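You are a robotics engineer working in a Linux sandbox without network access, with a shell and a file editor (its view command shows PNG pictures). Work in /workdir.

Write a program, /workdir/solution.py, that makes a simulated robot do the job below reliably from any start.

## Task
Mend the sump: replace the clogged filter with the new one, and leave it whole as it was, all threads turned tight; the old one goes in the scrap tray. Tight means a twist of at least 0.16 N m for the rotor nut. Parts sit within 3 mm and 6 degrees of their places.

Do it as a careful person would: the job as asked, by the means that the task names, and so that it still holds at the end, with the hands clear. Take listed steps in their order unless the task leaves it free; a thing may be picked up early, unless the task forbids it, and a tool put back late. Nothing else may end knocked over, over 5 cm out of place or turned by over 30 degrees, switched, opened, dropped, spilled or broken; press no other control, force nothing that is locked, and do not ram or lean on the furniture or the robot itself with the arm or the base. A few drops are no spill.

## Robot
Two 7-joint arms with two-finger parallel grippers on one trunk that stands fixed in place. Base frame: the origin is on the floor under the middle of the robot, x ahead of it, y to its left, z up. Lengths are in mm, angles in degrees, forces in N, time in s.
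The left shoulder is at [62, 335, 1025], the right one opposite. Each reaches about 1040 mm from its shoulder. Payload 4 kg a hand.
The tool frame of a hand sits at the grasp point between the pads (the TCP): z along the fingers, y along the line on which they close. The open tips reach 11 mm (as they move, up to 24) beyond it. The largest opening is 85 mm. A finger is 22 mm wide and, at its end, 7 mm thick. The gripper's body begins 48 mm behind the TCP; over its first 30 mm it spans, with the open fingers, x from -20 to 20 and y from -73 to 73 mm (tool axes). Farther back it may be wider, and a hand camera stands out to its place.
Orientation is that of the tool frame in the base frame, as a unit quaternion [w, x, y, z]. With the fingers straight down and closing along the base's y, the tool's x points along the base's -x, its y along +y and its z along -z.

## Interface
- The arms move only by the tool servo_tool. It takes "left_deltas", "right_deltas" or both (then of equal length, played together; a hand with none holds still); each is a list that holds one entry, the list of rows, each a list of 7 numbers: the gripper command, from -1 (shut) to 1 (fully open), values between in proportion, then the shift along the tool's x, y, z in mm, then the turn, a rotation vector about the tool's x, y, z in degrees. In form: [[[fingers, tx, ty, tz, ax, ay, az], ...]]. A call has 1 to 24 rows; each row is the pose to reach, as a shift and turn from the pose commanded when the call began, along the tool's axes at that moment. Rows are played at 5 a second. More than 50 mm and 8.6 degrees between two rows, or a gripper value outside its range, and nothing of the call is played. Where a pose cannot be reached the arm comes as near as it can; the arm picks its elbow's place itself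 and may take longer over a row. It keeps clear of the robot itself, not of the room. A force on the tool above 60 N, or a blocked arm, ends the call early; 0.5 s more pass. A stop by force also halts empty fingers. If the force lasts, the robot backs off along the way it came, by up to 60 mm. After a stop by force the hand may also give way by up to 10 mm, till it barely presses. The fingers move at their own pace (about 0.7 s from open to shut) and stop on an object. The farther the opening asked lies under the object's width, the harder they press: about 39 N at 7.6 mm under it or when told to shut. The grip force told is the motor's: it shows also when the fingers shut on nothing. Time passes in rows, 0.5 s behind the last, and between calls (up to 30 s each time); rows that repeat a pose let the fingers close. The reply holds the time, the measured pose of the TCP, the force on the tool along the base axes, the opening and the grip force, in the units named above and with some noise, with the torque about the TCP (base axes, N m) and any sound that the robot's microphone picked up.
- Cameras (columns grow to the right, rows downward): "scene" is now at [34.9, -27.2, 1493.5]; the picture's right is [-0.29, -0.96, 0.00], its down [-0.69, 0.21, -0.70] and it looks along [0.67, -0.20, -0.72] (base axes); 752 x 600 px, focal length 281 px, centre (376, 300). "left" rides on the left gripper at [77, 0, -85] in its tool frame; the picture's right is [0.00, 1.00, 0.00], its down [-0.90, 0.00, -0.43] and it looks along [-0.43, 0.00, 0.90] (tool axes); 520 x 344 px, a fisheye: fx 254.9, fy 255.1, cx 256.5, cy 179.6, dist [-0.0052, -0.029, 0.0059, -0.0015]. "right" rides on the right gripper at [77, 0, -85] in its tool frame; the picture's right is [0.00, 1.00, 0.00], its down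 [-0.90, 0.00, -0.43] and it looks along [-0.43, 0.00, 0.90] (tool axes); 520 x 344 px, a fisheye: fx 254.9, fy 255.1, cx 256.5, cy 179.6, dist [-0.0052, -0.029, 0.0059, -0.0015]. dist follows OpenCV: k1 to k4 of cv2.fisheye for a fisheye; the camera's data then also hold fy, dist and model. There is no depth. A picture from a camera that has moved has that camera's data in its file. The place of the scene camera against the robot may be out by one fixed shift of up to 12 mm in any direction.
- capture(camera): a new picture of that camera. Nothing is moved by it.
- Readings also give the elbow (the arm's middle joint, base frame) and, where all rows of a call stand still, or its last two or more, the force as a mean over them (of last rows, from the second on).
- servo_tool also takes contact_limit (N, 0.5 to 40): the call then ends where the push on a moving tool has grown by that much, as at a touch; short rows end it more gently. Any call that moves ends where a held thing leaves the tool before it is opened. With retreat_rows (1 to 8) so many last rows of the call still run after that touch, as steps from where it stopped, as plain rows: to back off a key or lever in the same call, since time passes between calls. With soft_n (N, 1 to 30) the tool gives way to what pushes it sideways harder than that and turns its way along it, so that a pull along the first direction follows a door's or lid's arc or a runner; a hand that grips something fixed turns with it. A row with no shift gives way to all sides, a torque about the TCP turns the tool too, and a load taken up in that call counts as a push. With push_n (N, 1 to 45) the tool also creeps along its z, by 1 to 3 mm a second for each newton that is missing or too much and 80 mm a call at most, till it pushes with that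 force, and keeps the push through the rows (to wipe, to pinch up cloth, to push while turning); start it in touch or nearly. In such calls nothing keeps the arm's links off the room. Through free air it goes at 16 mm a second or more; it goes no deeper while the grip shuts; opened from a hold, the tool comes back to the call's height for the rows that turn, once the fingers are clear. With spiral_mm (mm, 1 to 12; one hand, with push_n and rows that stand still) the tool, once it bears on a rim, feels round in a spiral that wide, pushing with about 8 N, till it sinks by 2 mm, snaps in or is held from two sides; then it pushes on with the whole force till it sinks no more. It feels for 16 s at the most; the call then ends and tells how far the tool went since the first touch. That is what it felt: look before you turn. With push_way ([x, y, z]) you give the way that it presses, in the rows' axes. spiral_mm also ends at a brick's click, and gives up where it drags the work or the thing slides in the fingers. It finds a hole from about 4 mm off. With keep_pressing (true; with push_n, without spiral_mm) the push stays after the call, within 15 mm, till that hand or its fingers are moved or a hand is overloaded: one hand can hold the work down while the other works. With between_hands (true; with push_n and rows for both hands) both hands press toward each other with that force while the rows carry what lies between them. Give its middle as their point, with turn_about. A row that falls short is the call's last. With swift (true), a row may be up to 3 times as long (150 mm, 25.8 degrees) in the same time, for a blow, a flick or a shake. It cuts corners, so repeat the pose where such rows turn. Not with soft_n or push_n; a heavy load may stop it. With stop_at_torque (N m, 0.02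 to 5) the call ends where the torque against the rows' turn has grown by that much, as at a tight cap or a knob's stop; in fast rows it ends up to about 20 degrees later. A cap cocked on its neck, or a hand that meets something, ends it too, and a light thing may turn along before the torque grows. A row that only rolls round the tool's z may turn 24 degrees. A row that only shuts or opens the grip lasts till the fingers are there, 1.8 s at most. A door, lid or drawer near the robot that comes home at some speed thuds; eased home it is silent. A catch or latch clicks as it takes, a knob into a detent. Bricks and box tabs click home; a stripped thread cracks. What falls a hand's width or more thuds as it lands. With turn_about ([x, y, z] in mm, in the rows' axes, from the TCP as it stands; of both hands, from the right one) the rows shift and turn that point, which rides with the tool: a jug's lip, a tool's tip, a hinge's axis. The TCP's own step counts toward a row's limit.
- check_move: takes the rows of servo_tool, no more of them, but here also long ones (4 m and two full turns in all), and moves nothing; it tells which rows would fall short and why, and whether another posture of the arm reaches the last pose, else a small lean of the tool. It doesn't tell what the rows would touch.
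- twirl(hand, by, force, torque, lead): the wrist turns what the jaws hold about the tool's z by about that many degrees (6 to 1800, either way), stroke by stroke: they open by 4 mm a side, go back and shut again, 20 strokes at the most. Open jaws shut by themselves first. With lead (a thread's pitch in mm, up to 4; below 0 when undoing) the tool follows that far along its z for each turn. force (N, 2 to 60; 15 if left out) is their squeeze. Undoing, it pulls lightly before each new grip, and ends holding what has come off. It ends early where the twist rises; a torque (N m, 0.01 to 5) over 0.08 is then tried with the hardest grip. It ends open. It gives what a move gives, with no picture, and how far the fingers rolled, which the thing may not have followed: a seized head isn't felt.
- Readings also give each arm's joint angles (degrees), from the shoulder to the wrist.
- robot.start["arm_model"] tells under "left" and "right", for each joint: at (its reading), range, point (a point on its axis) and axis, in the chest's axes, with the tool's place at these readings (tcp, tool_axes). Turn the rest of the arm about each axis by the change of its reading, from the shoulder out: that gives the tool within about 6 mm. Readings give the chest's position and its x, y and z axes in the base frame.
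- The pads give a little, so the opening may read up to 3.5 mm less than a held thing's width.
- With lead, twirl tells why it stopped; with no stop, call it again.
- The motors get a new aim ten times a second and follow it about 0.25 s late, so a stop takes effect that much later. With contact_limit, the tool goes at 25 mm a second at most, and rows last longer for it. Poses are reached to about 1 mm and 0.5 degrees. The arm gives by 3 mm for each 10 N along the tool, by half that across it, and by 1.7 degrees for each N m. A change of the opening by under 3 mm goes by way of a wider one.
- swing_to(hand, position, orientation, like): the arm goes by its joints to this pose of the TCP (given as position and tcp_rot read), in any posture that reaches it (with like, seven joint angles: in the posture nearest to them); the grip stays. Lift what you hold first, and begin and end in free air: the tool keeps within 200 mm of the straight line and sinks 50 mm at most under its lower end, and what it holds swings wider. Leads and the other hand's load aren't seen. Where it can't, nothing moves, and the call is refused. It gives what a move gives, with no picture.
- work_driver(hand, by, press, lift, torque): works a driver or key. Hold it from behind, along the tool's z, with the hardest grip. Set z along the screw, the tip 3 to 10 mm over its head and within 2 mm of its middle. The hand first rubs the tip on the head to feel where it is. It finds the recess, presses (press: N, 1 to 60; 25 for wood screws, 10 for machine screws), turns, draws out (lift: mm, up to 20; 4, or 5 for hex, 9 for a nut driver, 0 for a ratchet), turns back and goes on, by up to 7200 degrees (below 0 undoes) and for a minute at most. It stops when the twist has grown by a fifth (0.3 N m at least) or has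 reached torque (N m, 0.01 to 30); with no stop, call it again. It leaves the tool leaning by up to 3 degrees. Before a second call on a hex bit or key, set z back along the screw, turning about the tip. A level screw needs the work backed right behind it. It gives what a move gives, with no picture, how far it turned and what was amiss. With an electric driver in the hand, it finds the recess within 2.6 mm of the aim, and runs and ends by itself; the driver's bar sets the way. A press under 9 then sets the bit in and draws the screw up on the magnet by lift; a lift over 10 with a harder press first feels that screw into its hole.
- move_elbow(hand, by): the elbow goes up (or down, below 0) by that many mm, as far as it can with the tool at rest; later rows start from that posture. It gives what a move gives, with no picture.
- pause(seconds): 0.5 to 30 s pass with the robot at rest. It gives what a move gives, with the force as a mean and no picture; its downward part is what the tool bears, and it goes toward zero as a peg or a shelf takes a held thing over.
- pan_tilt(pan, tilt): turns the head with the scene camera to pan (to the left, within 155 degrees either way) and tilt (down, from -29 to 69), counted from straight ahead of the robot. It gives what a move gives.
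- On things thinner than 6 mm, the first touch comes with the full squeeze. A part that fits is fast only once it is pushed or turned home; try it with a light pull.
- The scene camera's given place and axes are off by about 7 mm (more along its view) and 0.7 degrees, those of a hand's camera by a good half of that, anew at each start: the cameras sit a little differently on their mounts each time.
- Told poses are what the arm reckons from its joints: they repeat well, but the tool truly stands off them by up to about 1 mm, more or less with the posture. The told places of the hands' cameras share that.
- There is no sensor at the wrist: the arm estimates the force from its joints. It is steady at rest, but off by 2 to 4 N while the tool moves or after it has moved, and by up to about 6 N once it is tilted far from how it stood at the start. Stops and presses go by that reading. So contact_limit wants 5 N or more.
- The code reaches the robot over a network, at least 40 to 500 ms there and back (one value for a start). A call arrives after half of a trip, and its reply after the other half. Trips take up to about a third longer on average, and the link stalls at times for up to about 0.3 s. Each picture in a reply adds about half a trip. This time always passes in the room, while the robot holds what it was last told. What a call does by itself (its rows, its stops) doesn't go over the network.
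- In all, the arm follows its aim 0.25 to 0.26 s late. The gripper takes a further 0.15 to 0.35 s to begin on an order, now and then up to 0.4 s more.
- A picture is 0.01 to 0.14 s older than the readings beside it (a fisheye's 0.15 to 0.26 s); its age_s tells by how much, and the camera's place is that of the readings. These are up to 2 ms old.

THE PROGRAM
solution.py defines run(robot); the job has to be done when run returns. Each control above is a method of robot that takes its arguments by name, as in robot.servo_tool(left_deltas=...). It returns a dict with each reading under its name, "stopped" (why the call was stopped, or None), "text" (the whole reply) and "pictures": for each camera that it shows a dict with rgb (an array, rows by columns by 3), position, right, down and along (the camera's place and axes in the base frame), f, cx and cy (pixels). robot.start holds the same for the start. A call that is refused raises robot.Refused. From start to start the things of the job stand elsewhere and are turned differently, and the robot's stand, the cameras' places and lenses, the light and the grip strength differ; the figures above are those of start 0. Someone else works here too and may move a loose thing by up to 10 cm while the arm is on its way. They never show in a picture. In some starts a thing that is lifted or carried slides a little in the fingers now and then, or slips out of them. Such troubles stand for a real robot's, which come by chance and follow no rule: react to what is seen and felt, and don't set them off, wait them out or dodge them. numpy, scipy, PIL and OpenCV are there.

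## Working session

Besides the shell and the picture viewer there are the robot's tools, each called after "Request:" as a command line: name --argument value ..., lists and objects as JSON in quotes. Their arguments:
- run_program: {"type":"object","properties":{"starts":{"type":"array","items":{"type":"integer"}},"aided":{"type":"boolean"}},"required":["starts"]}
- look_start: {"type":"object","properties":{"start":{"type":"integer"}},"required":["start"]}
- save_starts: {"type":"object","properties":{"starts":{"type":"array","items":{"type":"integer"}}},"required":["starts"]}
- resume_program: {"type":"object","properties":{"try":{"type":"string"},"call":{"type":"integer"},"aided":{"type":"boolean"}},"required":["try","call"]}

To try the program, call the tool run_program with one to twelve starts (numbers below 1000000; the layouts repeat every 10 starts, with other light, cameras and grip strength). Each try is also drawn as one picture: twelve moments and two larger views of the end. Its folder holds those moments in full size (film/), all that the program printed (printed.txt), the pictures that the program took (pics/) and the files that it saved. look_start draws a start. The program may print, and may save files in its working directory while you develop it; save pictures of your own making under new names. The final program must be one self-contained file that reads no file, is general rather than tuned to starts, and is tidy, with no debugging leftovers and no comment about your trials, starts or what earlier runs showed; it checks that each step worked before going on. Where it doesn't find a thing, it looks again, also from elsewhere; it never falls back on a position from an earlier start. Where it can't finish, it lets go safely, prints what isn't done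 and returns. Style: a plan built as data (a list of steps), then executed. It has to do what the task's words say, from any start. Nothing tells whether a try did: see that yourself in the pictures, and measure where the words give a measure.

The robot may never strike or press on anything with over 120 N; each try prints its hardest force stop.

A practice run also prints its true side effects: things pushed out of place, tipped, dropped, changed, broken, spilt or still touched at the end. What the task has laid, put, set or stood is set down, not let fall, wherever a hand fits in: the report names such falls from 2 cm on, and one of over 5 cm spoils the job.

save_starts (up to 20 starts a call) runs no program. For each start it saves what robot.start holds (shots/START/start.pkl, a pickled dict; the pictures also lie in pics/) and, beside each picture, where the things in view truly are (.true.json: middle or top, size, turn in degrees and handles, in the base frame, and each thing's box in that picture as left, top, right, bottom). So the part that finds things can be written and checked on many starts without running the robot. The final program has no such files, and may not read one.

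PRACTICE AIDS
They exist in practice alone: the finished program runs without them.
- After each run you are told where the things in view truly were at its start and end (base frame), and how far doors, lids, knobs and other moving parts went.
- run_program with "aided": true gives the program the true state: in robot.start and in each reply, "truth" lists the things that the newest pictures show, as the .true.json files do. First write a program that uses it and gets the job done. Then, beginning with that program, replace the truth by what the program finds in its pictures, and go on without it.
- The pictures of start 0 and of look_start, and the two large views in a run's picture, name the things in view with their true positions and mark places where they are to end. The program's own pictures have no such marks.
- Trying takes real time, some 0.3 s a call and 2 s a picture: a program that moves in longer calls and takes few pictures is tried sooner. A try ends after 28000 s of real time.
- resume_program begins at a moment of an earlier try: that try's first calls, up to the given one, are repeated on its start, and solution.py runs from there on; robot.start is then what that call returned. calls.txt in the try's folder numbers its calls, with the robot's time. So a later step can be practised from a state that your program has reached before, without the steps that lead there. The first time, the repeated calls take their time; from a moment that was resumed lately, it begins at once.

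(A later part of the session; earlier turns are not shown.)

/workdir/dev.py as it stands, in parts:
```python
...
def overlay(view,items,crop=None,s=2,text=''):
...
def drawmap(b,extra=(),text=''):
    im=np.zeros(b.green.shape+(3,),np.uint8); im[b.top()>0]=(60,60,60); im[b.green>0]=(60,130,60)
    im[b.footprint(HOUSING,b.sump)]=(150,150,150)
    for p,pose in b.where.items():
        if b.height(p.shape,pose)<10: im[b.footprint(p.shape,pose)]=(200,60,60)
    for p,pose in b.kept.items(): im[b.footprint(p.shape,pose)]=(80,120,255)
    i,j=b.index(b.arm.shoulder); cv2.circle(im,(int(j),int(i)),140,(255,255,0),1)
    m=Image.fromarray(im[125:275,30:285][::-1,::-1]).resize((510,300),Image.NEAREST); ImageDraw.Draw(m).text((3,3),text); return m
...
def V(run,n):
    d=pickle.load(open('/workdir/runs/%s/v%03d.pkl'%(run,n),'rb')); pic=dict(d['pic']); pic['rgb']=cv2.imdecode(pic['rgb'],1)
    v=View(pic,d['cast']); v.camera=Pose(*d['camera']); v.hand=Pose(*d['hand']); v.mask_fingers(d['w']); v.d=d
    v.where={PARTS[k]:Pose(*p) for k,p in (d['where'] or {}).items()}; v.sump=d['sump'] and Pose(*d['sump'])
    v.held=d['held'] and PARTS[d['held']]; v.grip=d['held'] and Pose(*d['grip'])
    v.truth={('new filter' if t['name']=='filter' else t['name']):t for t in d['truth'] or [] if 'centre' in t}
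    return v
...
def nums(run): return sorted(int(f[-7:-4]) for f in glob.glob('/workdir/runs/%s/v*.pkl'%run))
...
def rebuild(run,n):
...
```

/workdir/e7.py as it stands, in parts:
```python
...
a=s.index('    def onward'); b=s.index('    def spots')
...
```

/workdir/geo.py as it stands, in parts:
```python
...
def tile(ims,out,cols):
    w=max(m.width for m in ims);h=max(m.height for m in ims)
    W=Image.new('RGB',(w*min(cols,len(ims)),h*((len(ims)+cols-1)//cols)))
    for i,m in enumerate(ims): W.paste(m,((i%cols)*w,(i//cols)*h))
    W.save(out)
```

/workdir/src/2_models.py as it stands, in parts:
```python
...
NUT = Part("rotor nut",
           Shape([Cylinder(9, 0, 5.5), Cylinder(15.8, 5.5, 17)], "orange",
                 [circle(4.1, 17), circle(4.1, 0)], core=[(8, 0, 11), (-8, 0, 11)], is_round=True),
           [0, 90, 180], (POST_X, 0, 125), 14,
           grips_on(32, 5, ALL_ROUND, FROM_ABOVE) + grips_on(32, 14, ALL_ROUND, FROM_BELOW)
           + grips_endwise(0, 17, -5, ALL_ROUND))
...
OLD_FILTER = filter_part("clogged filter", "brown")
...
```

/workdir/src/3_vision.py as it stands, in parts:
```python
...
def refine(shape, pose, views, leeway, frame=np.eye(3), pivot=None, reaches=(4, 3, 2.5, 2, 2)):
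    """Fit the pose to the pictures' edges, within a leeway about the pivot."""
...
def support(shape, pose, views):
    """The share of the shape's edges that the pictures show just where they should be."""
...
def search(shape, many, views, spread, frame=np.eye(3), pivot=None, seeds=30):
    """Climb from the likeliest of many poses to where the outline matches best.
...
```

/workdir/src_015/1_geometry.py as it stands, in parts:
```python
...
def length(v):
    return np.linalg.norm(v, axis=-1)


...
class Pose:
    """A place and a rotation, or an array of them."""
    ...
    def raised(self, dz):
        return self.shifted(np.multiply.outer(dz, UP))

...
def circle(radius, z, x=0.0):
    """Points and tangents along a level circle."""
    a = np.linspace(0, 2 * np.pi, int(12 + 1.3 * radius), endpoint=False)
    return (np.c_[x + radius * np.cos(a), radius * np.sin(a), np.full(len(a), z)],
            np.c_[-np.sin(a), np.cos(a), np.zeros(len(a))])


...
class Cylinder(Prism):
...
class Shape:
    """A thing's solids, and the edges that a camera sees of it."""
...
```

```bash
cd /workdir && echo == 3; ./hl 016_start3 170 | tail -52 | head -24; echo == 4; ./hl 016_start4 170 | grep -A14 "DROP rotor nut"; echo == 6;  ./hl 016_start6 170 | grep -m1 -B6 -A10 "cannot be gripped"; echo == 10; grep -m1 -B22 -A6 "did not close" runs/016_start10/log.txt | cut -c1-200
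```

```text
== 3
 26   70.0 PLAN rotor nut on the bench lean 0 cost 0.0 w 32 open 48 wind 0 -> [ 713.8 -510.   739.3] y75.0 t0.0 wind -0 0.1s
 28   72.0 SEE rotor nut 1.14 [ 669.  -149.3  864.3] y106.8 t0.0 TRUE [668.0, -150.0, 874.0] y-90.0 t0 z865.0 0.1s
 40  317.8 DROP rotor nut row 8 of 24 at [ 718.6 -181.2  871.2] y-110.4 t1.1
 41  323.2 TROUBLE it slipped out of the fingers
 44  330.2 SEE rotor nut 0.00 None TRUE [717.0, -180.0, 820.0] y48.0 t0 z812.0 0.1s
 46  333.9 SEE rotor nut 0.00 None TRUE [717.0, -180.0, 820.0] y48.0 t0 z812.0 0.1s
 49  340.4 SEE rotor nut 0.00 None TRUE [717.0, -180.0, 820.0] y48.0 t0 z812.0 0.1s
 49  340.4 SEE rotor nut 0.00 None TRUE [717.0, -180.0, 820.0] y48.0 t0 z812.0 0.1s
 49  340.4 PLAN rotor nut on the bench lean 0 cost 0.0 w 32 open 48 wind -15 -> [ 713.8 -510.   739.3] y90.0 t0.0 wind -0 0.2s
 51  344.9 SEE rotor nut 1.07 [ 717.8 -179.9  811.4] y103.1 t0.4 TRUE [717.0, -180.0, 820.0] y48.0 t0 z812.0 0.0s
 58  358.2 INHAND rotor nut 1.01 d [-0.4 -0.  -0.1] rot [-0. -0.  0.] [ 772.6 -279.1  752. ] y98.2 t0.2 TRUE [772.0, -279.0, 761.0] y43.0 t0 z752.0
 60  362.4 INHAND rotor nut 0.97 d [-0.1 -0.  -0.4] rot [-0.   0.5 -0. ] [ 741.8 -404.5  753.8] y94.1 t0.5 TRUE [740.0, -405.0, 762.0] y39.0 t0 z754.0
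 62  366.2 INHAND rotor nut 0.97 d [-0.3 -0.  -0.3] rot [-0.   0.3 -0. ] [ 712.5 -509.5  752.6] y89.8 t0.4 TRUE [711.0, -510.0, 761.0] y35.0 t0 z753.0
 67  374.2 SEE rotor nut 1.15 [ 715.4 -510.5  739.6] y89.9 t0.3 TRUE [714.0, -511.0, 748.0] y35.0 t0 z740.0 0.0s
 67  374.2 PUT on the bench True
 67  374.2 FORCED FLIP
 70  381.1 SEE spray rotor 0.93 [ 668.6 -149.8  841.3] y-90.2 t0.0 TRUE [668.0, -150.0, 853.0] y-90.0 t0 z842.0 0.1s
 79  398.3 SEE spray rotor 0.90 [ 668.5 -149.5  841.3] y-113.3 t0.0 TRUE [668.0, -150.0, 853.0] y-113.0 t0 z842.0 0.1s
 88  430.7 INHAND spray rotor 0.46 d [-0.2  0.1  0.3] rot [-0.   0.   1.2] [ 669.9 -150.5  900.8] y-113.3 t1.1 TRUE [670.0, -151.0, 912.0] y-114.0 t179 z900.0
 88  430.7 INSERT spray rotor [ 668.7 -150.   841.3] y-113.3 t0.0 hand [ 625.5 -250.4  852.3]
 93  439.3 INHAND spray rotor 0.54 d [0.9 0.1 0. ] rot [-0.   0.7  0.6] [ 669.6 -151.   864.4] y-113.8 t2.0 TRUE [669.0, -151.0, 876.0] y-114.0 t177 z858.0
101  460.0 FLIPPED TRUE [668.0, -150.0, 853.0] y-113.0 t180 z842.0
103  463.0 SEE spray rotor 0.81 [ 668.5 -150.   841.3] y-112.9 t0.0 TRUE [668.0, -150.0, 853.0] y-113.0 t180 z842.0 0.2s
103  463.0 PLAN spray rotor on the bench lean 0 cost 0.0 w 42 open 58 wind 50 -> [ 713.8 -435.   739.3] y180.0 t0.0 wind 9 0.5s
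== 4
309  880.5 DROP rotor nut row 5 of 17 at [ 722.9 -270.3  869.8] y87.3 t0.1
310  882.9 TROUBLE it slipped out of the fingers
313  886.8 SEE rotor nut 0.63 [ 824.5 -560.2  754. ] y92.1 t90.0 TRUE [685.0, -280.0, 820.0] y-81.0 t180 z812.0 0.4s
315  890.8 SEE rotor nut 0.67 [ 854.  -553.1  754. ] y123.6 t90.0 TRUE [685.0, -280.0, 820.0] y-81.0 t180 z812.0 0.4s
318  897.7 SEE rotor nut 0.23 [ 710.3 -265.5  880.3] y88.4 t0.1 TRUE [685.0, -280.0, 820.0] y-81.0 t180 z812.0 0.1s
318  897.7 SEE rotor nut 0.70 [ 854.  -552.6  753.9] y124.6 t90.7 TRUE [685.0, -280.0, 820.0] y-81.0 t180 z812.0 2.4s
320  905.4 SEE rotor nut 0.37 [ 854.7 -552.2  754. ] y125.4 t91.5 TRUE [685.0, -280.0, 820.0] y-81.0 t180 z812.0 0.5s
322  909.5 SEE rotor nut 0.41 [ 849.9 -546.   754. ] y133.4 t90.0 TRUE [685.0, -280.0, 820.0] y-81.0 t180 z812.0 0.7s
325  916.7 SEE rotor nut 0.35 [ 850.8 -587.1  758.1] y20.2 t90.0 TRUE [685.0, -280.0, 820.0] y-81.0 t180 z812.0 0.6s
325  916.7 SEE rotor nut 0.33 [ 850.3 -546.1  754.4] y133.3 t90.3 TRUE [685.0, -280.0, 820.0] y-81.0 t180 z812.0 0.6s
327  923.3 SEE rotor nut 0.60 [ 830.  -595.2  754. ] y98.8 t90.0 TRUE [685.0, -280.0, 820.0] y-81.0 t180 z812.0 0.4s
329  927.3 SEE rotor nut 0.00 [ 668.8 -249.9  871. ] y88.4 t0.0 TRUE [685.0, -280.0, 820.0] y-81.0 t180 z812.0 0.1s
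332  933.9 SEE rotor nut 0.10 [ 709.5 -264.9  880.1] y88.4 t0.3 TRUE [685.0, -280.0, 820.0] y-81.0 t180 z812.0 0.1s
332  933.9 SEE rotor nut 0.70 [ 830.2 -596.6  754.2] y99.1 t90.2 TRUE [685.0, -280.0, 820.0] y-81.0 t180 z812.0 2.0s
334  941.0 SEE rotor nut 0.22 [ 841.6 -588.8  758.1] y24.6 t90.0 TRUE [685.0, -280.0, 820.0] y-81.0 t180 z812.0 0.4s
== 6
219  686.9 INSERT spray rotor [ 668.8 -249.9  841.7] y-89.2 t0.0 hand [ 668.9 -249.8  867.8]
226  699.9 SEE spray rotor 0.95 [ 668.5 -249.2  841.8] y-89.5 t0.0 TRUE [668.0, -249.0, 853.0] y-90.0 t0 z842.0 0.1s
226  699.9 PUT in the sump True
229  705.4 NOZZLES 0.168 TRUE [668.0, -249.0, 853.0] y-90.0 t0 z842.0
231  708.5 SEE rotor nut 1.08 [ 754.1 -279.6  739.5] y-143.5 t0.0 TRUE [753.0, -279.0, 748.0] y54.0 t180 z740.0 0.0s
231  708.5 PLAN rotor nut NONE
231  708.5 TROUBLE it cannot be gripped where it lies
233  718.5 SEE rotor nut 1.08 [ 754.8 -279.8  739.5] y94.0 t0.0 TRUE [753.0, -279.0, 748.0] y54.0 t180 z740.0 0.0s
235  722.4 SEE rotor nut 1.03 [ 753.5 -279.4  739.5] y94.0 t0.0 TRUE [753.0, -279.0, 748.0] y54.0 t180 z740.0 0.0s
238  729.2 SEE rotor nut 1.05 [ 754.1 -281.1  739.4] y94.0 t0.0 TRUE [753.0, -279.0, 748.0] y54.0 t180 z740.0 0.0s
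238  729.2 SEE rotor nut 1.00 [ 753.9 -279.9  739.2] y94.0 t0.0 TRUE [753.0, -279.0, 748.0] y54.0 t180 z740.0 0.0s
238  729.2 PLAN rotor nut NONE
238  729.2 BLOCKER rotor nut None
238  729.2 PLAN rotor nut NONE
238  729.2 TROUBLE it cannot be gripped where it lies
240  748.2 SEE rotor nut 1.05 [ 754.4 -279.6  739.2] y94.0 t0.0 TRUE [753.0, -279.0, 748.0] y54.0 t180 z740.0 0.0s
242  752.2 SEE rotor nut 1.02 [ 753.5 -279.6  739.1] y94.0 t0.0 TRUE [753.0, -279.0, 748.0] y54.0 t180 z740.0 0.0s
== 10
145  543.7    . servo_tool 7  [722.6, -319.7, 988.2] F [0.2, 1.0, 0.9] w 85.2 q [-3, 53, -16, 34, 13, 91, -4]  
146  543.7 SEE clogged filter 0.88 [ 816.7 -249.   765.3] y76.5 t90.0 TRUE [847.0, -256.0, 766.0] y77.0 t90 z738.0 0.6s
147  547.2    . servo_tool 10  [814.8, -258.6, 890.7] F [1.2, 2.2, 0.7] w 85.2 q [1, 62, -15, 37, 15, 68, -5]  
148  547.2 SEE clogged filter 1.03 [ 816.7 -249.7  765.3] y77.4 t90.0 TRUE [847.0, -256.0, 766.0] y77.0 t90 z738.0 0.0s
149  550.9    . servo_tool 14  [814.0, -259.1, 890.3] F [1.5, 1.4, 1.7] w 85.2 q [-2, 62, -27, 38, 26, 68, 71]  
150  550.9 SEE clogged filter 1.02 [ 816.7 -249.7  765.3] y77.2 t90.0 TRUE [847.0, -256.0, 766.0] y77.0 t90 z738.0 0.0s
151  556.6    . servo_tool 24  [808.5, -259.6, 910.0] F [1.5, 0.0, 0.9] w 85.2 q [5, 59, -1, 37, 1, 69, -80]  
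152  557.4    . servo_tool 1  [809.8, -259.4, 911.2] F [2.5, 0.3, 1.8] w 85.2 q [5, 59, -1, 38, 1, 68, -80]  
153  557.4 SEE clogged filter 0.99 [ 816.2 -249.7  765.2] y76.6 t90.0 TRUE [847.0, -256.0, 766.0] y77.0 t90 z738.0 0.0s
153  557.4 SEE clogged filter 0.99 [ 816.6 -249.6  765.2] y77.1 t90.0 TRUE [847.0, -256.0, 766.0] y77.0 t90 z738.0 0.0s
153  557.4 PLAN clogged filter on the bench lean 100 cost 0.0 w 48 open 64 wind -15 -> [ 577.7 -564.2  765.3] y-0.0 t90.0 wind -70 0.5s
154  562.4    . servo_tool 14  [821.6, -265.7, 840.8] F [1.2, 1.3, 1.1] w 64.0 q [-5, 67, -20, 36, 6, 64, -17]  
155  564.1    . servo_tool 4 {'contact_limit': 25} [820.8, -265.2, 820.7] F [1.6, 1.1, 1.3] w 64.0 q [-5, 68, -19, 36, 6, 64, -17]  
156  564.1 SEE clogged filter 0.97 [ 816.3 -249.7  765.4] y77.2 t90.0 TRUE [847.0, -256.0, 766.0] y77.0 t90 z738.0 0.0s
157  565.5    . servo_tool 3  [825.1, -262.0, 806.4] F [1.2, 0.3, 1.7] w 64.0 q [-5, 69, -19, 36, 6, 62, -16]  
158  566.6    . servo_tool 2  [824.0, -263.0, 806.5] F [1.3, 0.6, 1.5] w 64.0 q [-5, 70, -19, 36, 6, 62, -17]  
159  569.0    . servo_tool 9 {'contact_limit': 7.0} [830.1, -256.1, 777.7] F [2.5, 1.3, -0.7] w 64.0 q [-4, 72, -19, 35, 6, 60, -16]  
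160  570.0    . servo_tool 2  [831.1, -256.2, 778.3] F [2.3, 1.5, 0.0] w 64.0 q [-4, 72, -19, 34, 6, 60, -16]  
161  571.1    . servo_tool 2  [830.2, -256.8, 778.3] F [3.6, 2.7, 0.4] w 64.0 q [-4, 73, -18, 33, 6, 62, -17]  
162  573.0    . servo_tool 1  [830.3, -256.8, 778.5] F [3.4, 2.8, 0.4] w 51.6 q [-4, 73, -18, 33, 6, 62, -17]  
163  574.2    . servo_tool 1  [830.3, -256.8, 778.4] F [3.5, 2.8, 0.5] w 58.4 q [-4, 73, -18, 33, 6, 62, -17]  
164  576.2    . servo_tool 7  [820.2, -265.8, 820.3] F [1.9, 1.5, 0.8] w 58.4 q [-5, 68, -19, 36, 6, 64, -17]  
164  576.2 TROUBLE the fingers did not close on it as they should
165  578.1    . servo_tool 6 {'contact_limit': 25} [819.8, -266.0, 841.0] F [2.0, 1.5, -0.6] w 58.4 q [-5, 67, -18, 35, 6, 66, -17]  
166  580.4    . servo_tool 8  [813.9, -259.4, 891.3] F [2.3, 1.1, 0.7] w 85.2 q [1, 61, -15, 37, 15, 68, -5]  
167  580.4 SEE clogged filter 0.97 [ 816.2 -248.6  765.4] y76.9 t90.0 TRUE [847.0, -255.0, 765.0] y77.0 t90 z735.0 0.0s
168  584.0    . servo_tool 14  [813.9, -259.5, 889.6] F [1.7, 1.0, 1.3] w 85.2 q [-2, 63, -28, 37, 28, 69, 71]  
169  584.0 SEE clogged filter 1.05 [ 816.4 -248.1  765.4] y76.6 t90.0 TRUE [847.0, -255.0, 765.0] y77.0 t90 z735.0 0.0s
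170  589.8    . servo_tool 24  [813.5, -259.5, 890.5] F [2.6, 1.0, 1.5] w 85.2 q [4, 60, -3, 38, 3, 67, -81]  
```

```bash
cd /workdir && ./hl 016_start3 170 | tail -28 | head -16; ./hl 016_start6 170 | grep -A10 "DROP rotor nut"; cat > t22.py <<'EOF'
from dev import *
ims=[]
J,v=rebuild('016_start3',nums('016_start3')[-1]); b=J.bench; m=drawmap(b); ims.append(m.resize((780,460)))
v=V('016_start10',156); ims.append(overlay(v,[(OLD_FILTER.shape,v.where[OLD_FILTER])],s=1.5))
for n in (313,318): v=V('016_start4',n); ims.append(overlay(v,[],s=1.5))
for n in (233,235): v=V('016_start6',n); ims.append(overlay(v,[],s=4.3,crop=(170,100,350,220)))
tile(ims,'v/a.png',2)
EOF
python3 t22.py
```

```text
105  466.9 SEE spray rotor 0.95 [ 668.8 -148.9  841.4] y-112.9 t0.0 TRUE [668.0, -150.0, 853.0] y-113.0 t180 z842.0 0.1s
114  485.1 DROP spray rotor row 4 of 7 at [ 692.7 -301.1  759.7] y-148.7 t0.1
115  487.2 TROUBLE it slipped out of the fingers
118  492.4 SEE spray rotor 0.86 [ 685.1 -287.2  739.3] y-152.8 t0.0 TRUE [685.0, -288.0, 751.0] y-152.0 t180 z740.0 0.2s
120  496.2 SEE spray rotor 0.86 [ 685.5 -287.3  739.3] y-152.6 t0.0 TRUE [685.0, -288.0, 751.0] y-152.0 t180 z740.0 0.2s
123  502.9 SEE spray rotor 0.87 [ 685.2 -287.7  739.3] y-152.6 t0.0 TRUE [685.0, -288.0, 751.0] y-152.0 t180 z740.0 0.2s
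123  502.9 SEE spray rotor 0.98 [ 685.3 -287.4  739.2] y-152.6 t0.0 TRUE [685.0, -288.0, 751.0] y-152.0 t180 z740.0 0.0s
125  509.1 SEE blue basket 1.14 [668.6 -59.5 771.3] y-90.1 t0.0 TRUE [668.0, -60.0, 802.0] y-90.0 t0 z772.0 0.1s
125  509.1 PLAN blue basket on the bench lean 0 cost 0.0 w 26 open 42 wind -0 -> [608.7  75.  739.3] y120.0 t0.0 wind -7 0.3s
127  511.6 SEE blue basket 1.13 [668.5 -59.4 771.3] y114.1 t0.0 TRUE [668.0, -60.0, 802.0] y-90.0 t0 z772.0 0.1s
136  529.5 INHAND blue basket 0.85 d [-1.6 -0.   0.2] rot [ 0.  -1.3 -0. ] [654.6  55.9 753.3] y117.0 t1.5 TRUE [655.0, 56.0, 785.0] y-87.0 t0 z754.0
139  533.1 INHAND blue basket 0.87 d [-0.9 -0.   0.7] rot [-0.  0. -0.] [608.8  74.6 752.1] y119.9 t0.2 TRUE [608.0, 74.0, 784.0] y-85.0 t0 z754.0
144  541.1 SEE blue basket 1.09 [609.7  75.6 739. ] y119.9 t0.2 TRUE [609.0, 75.0, 770.0] y-85.0 t0 z740.0 0.0s
144  541.1 PUT on the bench True
146  544.4 SEE flat strainer 0.87 [ 668.3 -104.2  808.3] y-90.3 t0.0 TRUE [668.0, -105.0, 819.0] y-90.0 t0 z809.0 0.0s
146  544.4 PLAN flat strainer on the bench lean 0 cost 0.0 w 40 open 56 wind 70 -> [ 608.8 -765.   739.3] y180.0 t0.0 wind 38 0.4s
 38  319.9 DROP rotor nut row 0 of 7 at [ 781.  -317.2  776.5] y-136.3 t0.2
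 39  322.1 TROUBLE it slipped out of the fingers
 42  330.8 SEE rotor nut 0.99 [ 752.5 -279.8  756.7] y-99.6 t180.0 TRUE [753.0, -279.0, 748.0] y54.0 t180 z740.0 0.4s
 44  335.0 SEE rotor nut 1.04 [ 752.7 -279.2  739.7] y-143.5 t0.0 TRUE [753.0, -279.0, 748.0] y54.0 t180 z740.0 0.3s
 47  342.1 SEE rotor nut 0.96 [ 752.6 -280.   756.7] y-99.6 t180.0 TRUE [753.0, -279.0, 748.0] y54.0 t180 z740.0 0.3s
 47  342.1 SEE rotor nut 0.98 [ 752.8 -279.6  739.5] y-143.5 t0.0 TRUE [753.0, -279.0, 748.0] y54.0 t180 z740.0 0.0s
 49  347.5 SEE spray rotor 0.91 [ 668.5 -250.   841.7] y-89.3 t0.0 TRUE [668.0, -250.0, 853.0] y-90.0 t0 z842.0 0.1s
 49  347.5 PLAN spray rotor on the bench lean 0 cost 0.0 w 42 open 58 wind 83 -> [ 713.2 -549.9  739.7] y180.0 t0.0 wind 19 0.6s
 51  352.6 SEE spray rotor 0.92 [ 668.2 -249.7  841.8] y-89.4 t0.0 TRUE [668.0, -250.0, 853.0] y-90.0 t0 z842.0 0.1s
 60  371.6 INHAND spray rotor 0.89 d [ 0.4  0.1 -0.4] rot [ 0.  -0.   0.2] [ 692.5 -414.1  760.9] y-139.4 t0.2 TRUE [692.0, -414.0, 771.0] y-140.0 t1 z760.0
 60  371.6 DROP spray rotor row 7 of 16 at [ 704.2 -491.8  760. ] y-162.5 t0.1
```

View /workdir/v/a.png

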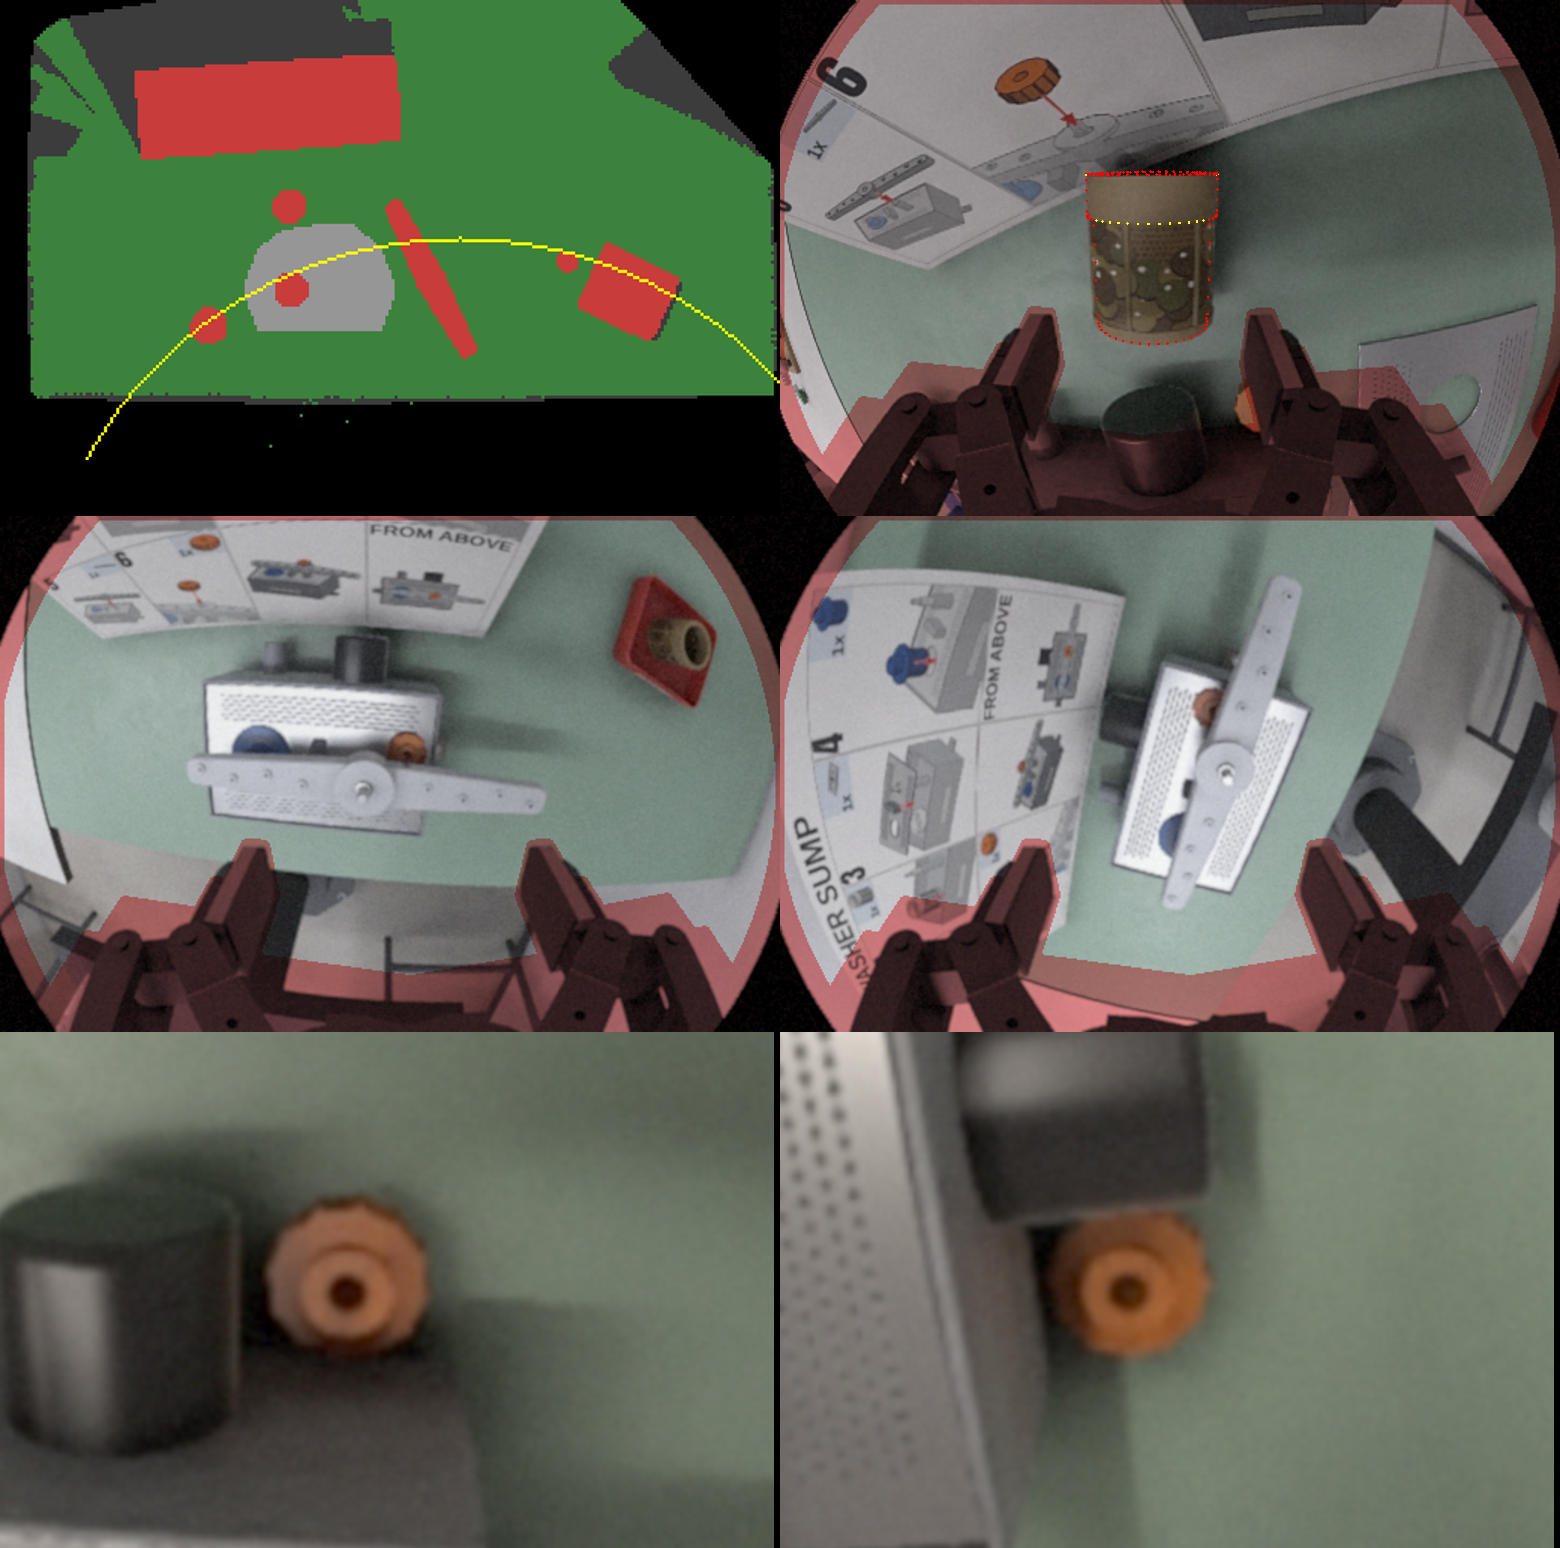

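```bash
cd /workdir && grep -E "^(28[6-9]|29[0-5])" runs/016_start0/log.txt | cut -c1-260; cat > t23.py <<'EOF'
from dev import *
import re
res={0:[],180:[]}
ring=Shape([Cylinder(15.8,5.5,17)],marks=[circle(9,17)],drawn=[])
for run in sorted(glob.glob('runs/01[3456]_*')):
    run=run[5:]
    for l in open('runs/%s/log.txt'%run):
        if 'SEE rotor nut' not in l or 'TRUE' not in l: continue
        n=int(l[:3]); m=re.search(r'nut (\S+) \[([^\]]*)\] y(\S+) t(\S+) TRUE \[([^\]]*)\] .* t(\d+) z(\S+)',l)
        if not m or float(m[1])<.7 or 5<float(m[4])<175 or 5<int(m[6])<175: continue
        v=V(run,n); p=Pose(np.array(m[2].split(),float)); 
        if float(m[4])>90: p=p.raised(-17)
        if length(p.p[:2]-np.array(eval(m[5]))[:2])>5: continue
        p=refine(NUT.shape,p,[v],(3,3,0.1,0,0,0))
        res[0 if int(m[6])<90 else 180].append((round(float(support(ring,p,[v])),2),run,n,int(length(p.p-v.camera.p))))
for k,r in res.items(): r.sort(); print(k,len(r),r[-8:] if k==0 else r[:12],np.median([x[0] for x in r]))
EOF
python3 t23.py
```

```text
286  858.0 SEE spray rotor 1.07 [557.8 -83.6 739.4] y-90.2 t0.0 TRUE [558.0, -84.0, 751.0] y-90.0 t180 z740.0 0.0s
287  859.5    . servo_tool 3  [558.8, -77.9, 796.0] F [1.0, -1.8, 1.2] w 58.5 q [18, 54, -26, 75, 31, 63, 39]  
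288  860.6    . servo_tool 2  [557.7, -77.5, 797.0] F [0.8, -1.4, 1.6] w 58.5 q [18, 54, -26, 75, 31, 63, 39]  
289  863.0    . servo_tool 9 {'contact_limit': 7.0} [557.3, -81.5, 766.2] F [1.3, -2.1, 1.3] w 58.5 q [17, 57, -26, 76, 33, 60, 38]  
290  864.0    . servo_tool 2  [558.3, -81.8, 767.4] F [0.8, -2.4, 1.1] w 58.5 q [17, 57, -26, 76, 33, 60, 38]  
291  865.1    . servo_tool 2  [557.9, -81.6, 766.6] F [0.7, -1.3, -0.3] w 58.5 q [17, 56, -26, 76, 33, 59, 37]  
292  867.0    . servo_tool 1  [558.0, -81.6, 766.7] F [0.8, -1.2, -0.2] w 42.1 q [17, 56, -26, 76, 33, 59, 37]  
293  868.8    . servo_tool 6 {'contact_limit': 25} [557.8, -81.7, 786.5] F [0.3, -1.2, 0.0] w 42.1 q [17, 55, -26, 76, 32, 61, 38]  
294  871.5    . servo_tool 15 {'contact_limit': 25} [557.8, -82.7, 826.4] F [0.2, -1.2, 1.7] w 0.0 q [16, 52, -27, 74, 31, 66, 39] STOP: stopped in row 10 (right hand): the held thing left the tool; the commanded pose is now the measured one  
294  871.5 TROUBLE it slipped out of the fingers
295  873.8    . servo_tool 8 {'contact_limit': 25} [557.5, -82.3, 857.1] F [-1.4, -0.7, 1.6] w 0.0 q [16, 49, -28, 73, 30, 69, 41]  
0 222 [(0.34, '016_start9', 331, 171), (0.35, '013_start8', 46, 174), (0.35, '014_start3', 242, 171), (0.38, '016_start8', 47, 179), (0.39, '016_start13', 27, 179), (0.4, '013_start8', 27, 175), (0.43, '016_start8', 27, 177), (0.47, '015_start8', 47, 174)] 0.12
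180 37 [(0.39, '016_start6', 238, 235), (0.41, '016_start6', 238, 235), (0.41, '016_start6', 259, 235), (0.41, '016_start6', 266, 235), (0.41, '016_start6', 266, 235), (0.42, '016_start6', 47, 266), (0.42, '016_start6', 47, 266), (0.42, '016_start6', 259, 235), (0.42, '016_start6', 273, 235), (0.43, '016_start6', 287, 235), (0.43, '016_start6', 287, 236), (0.44, '016_start6', 233, 235)] 0.46
```

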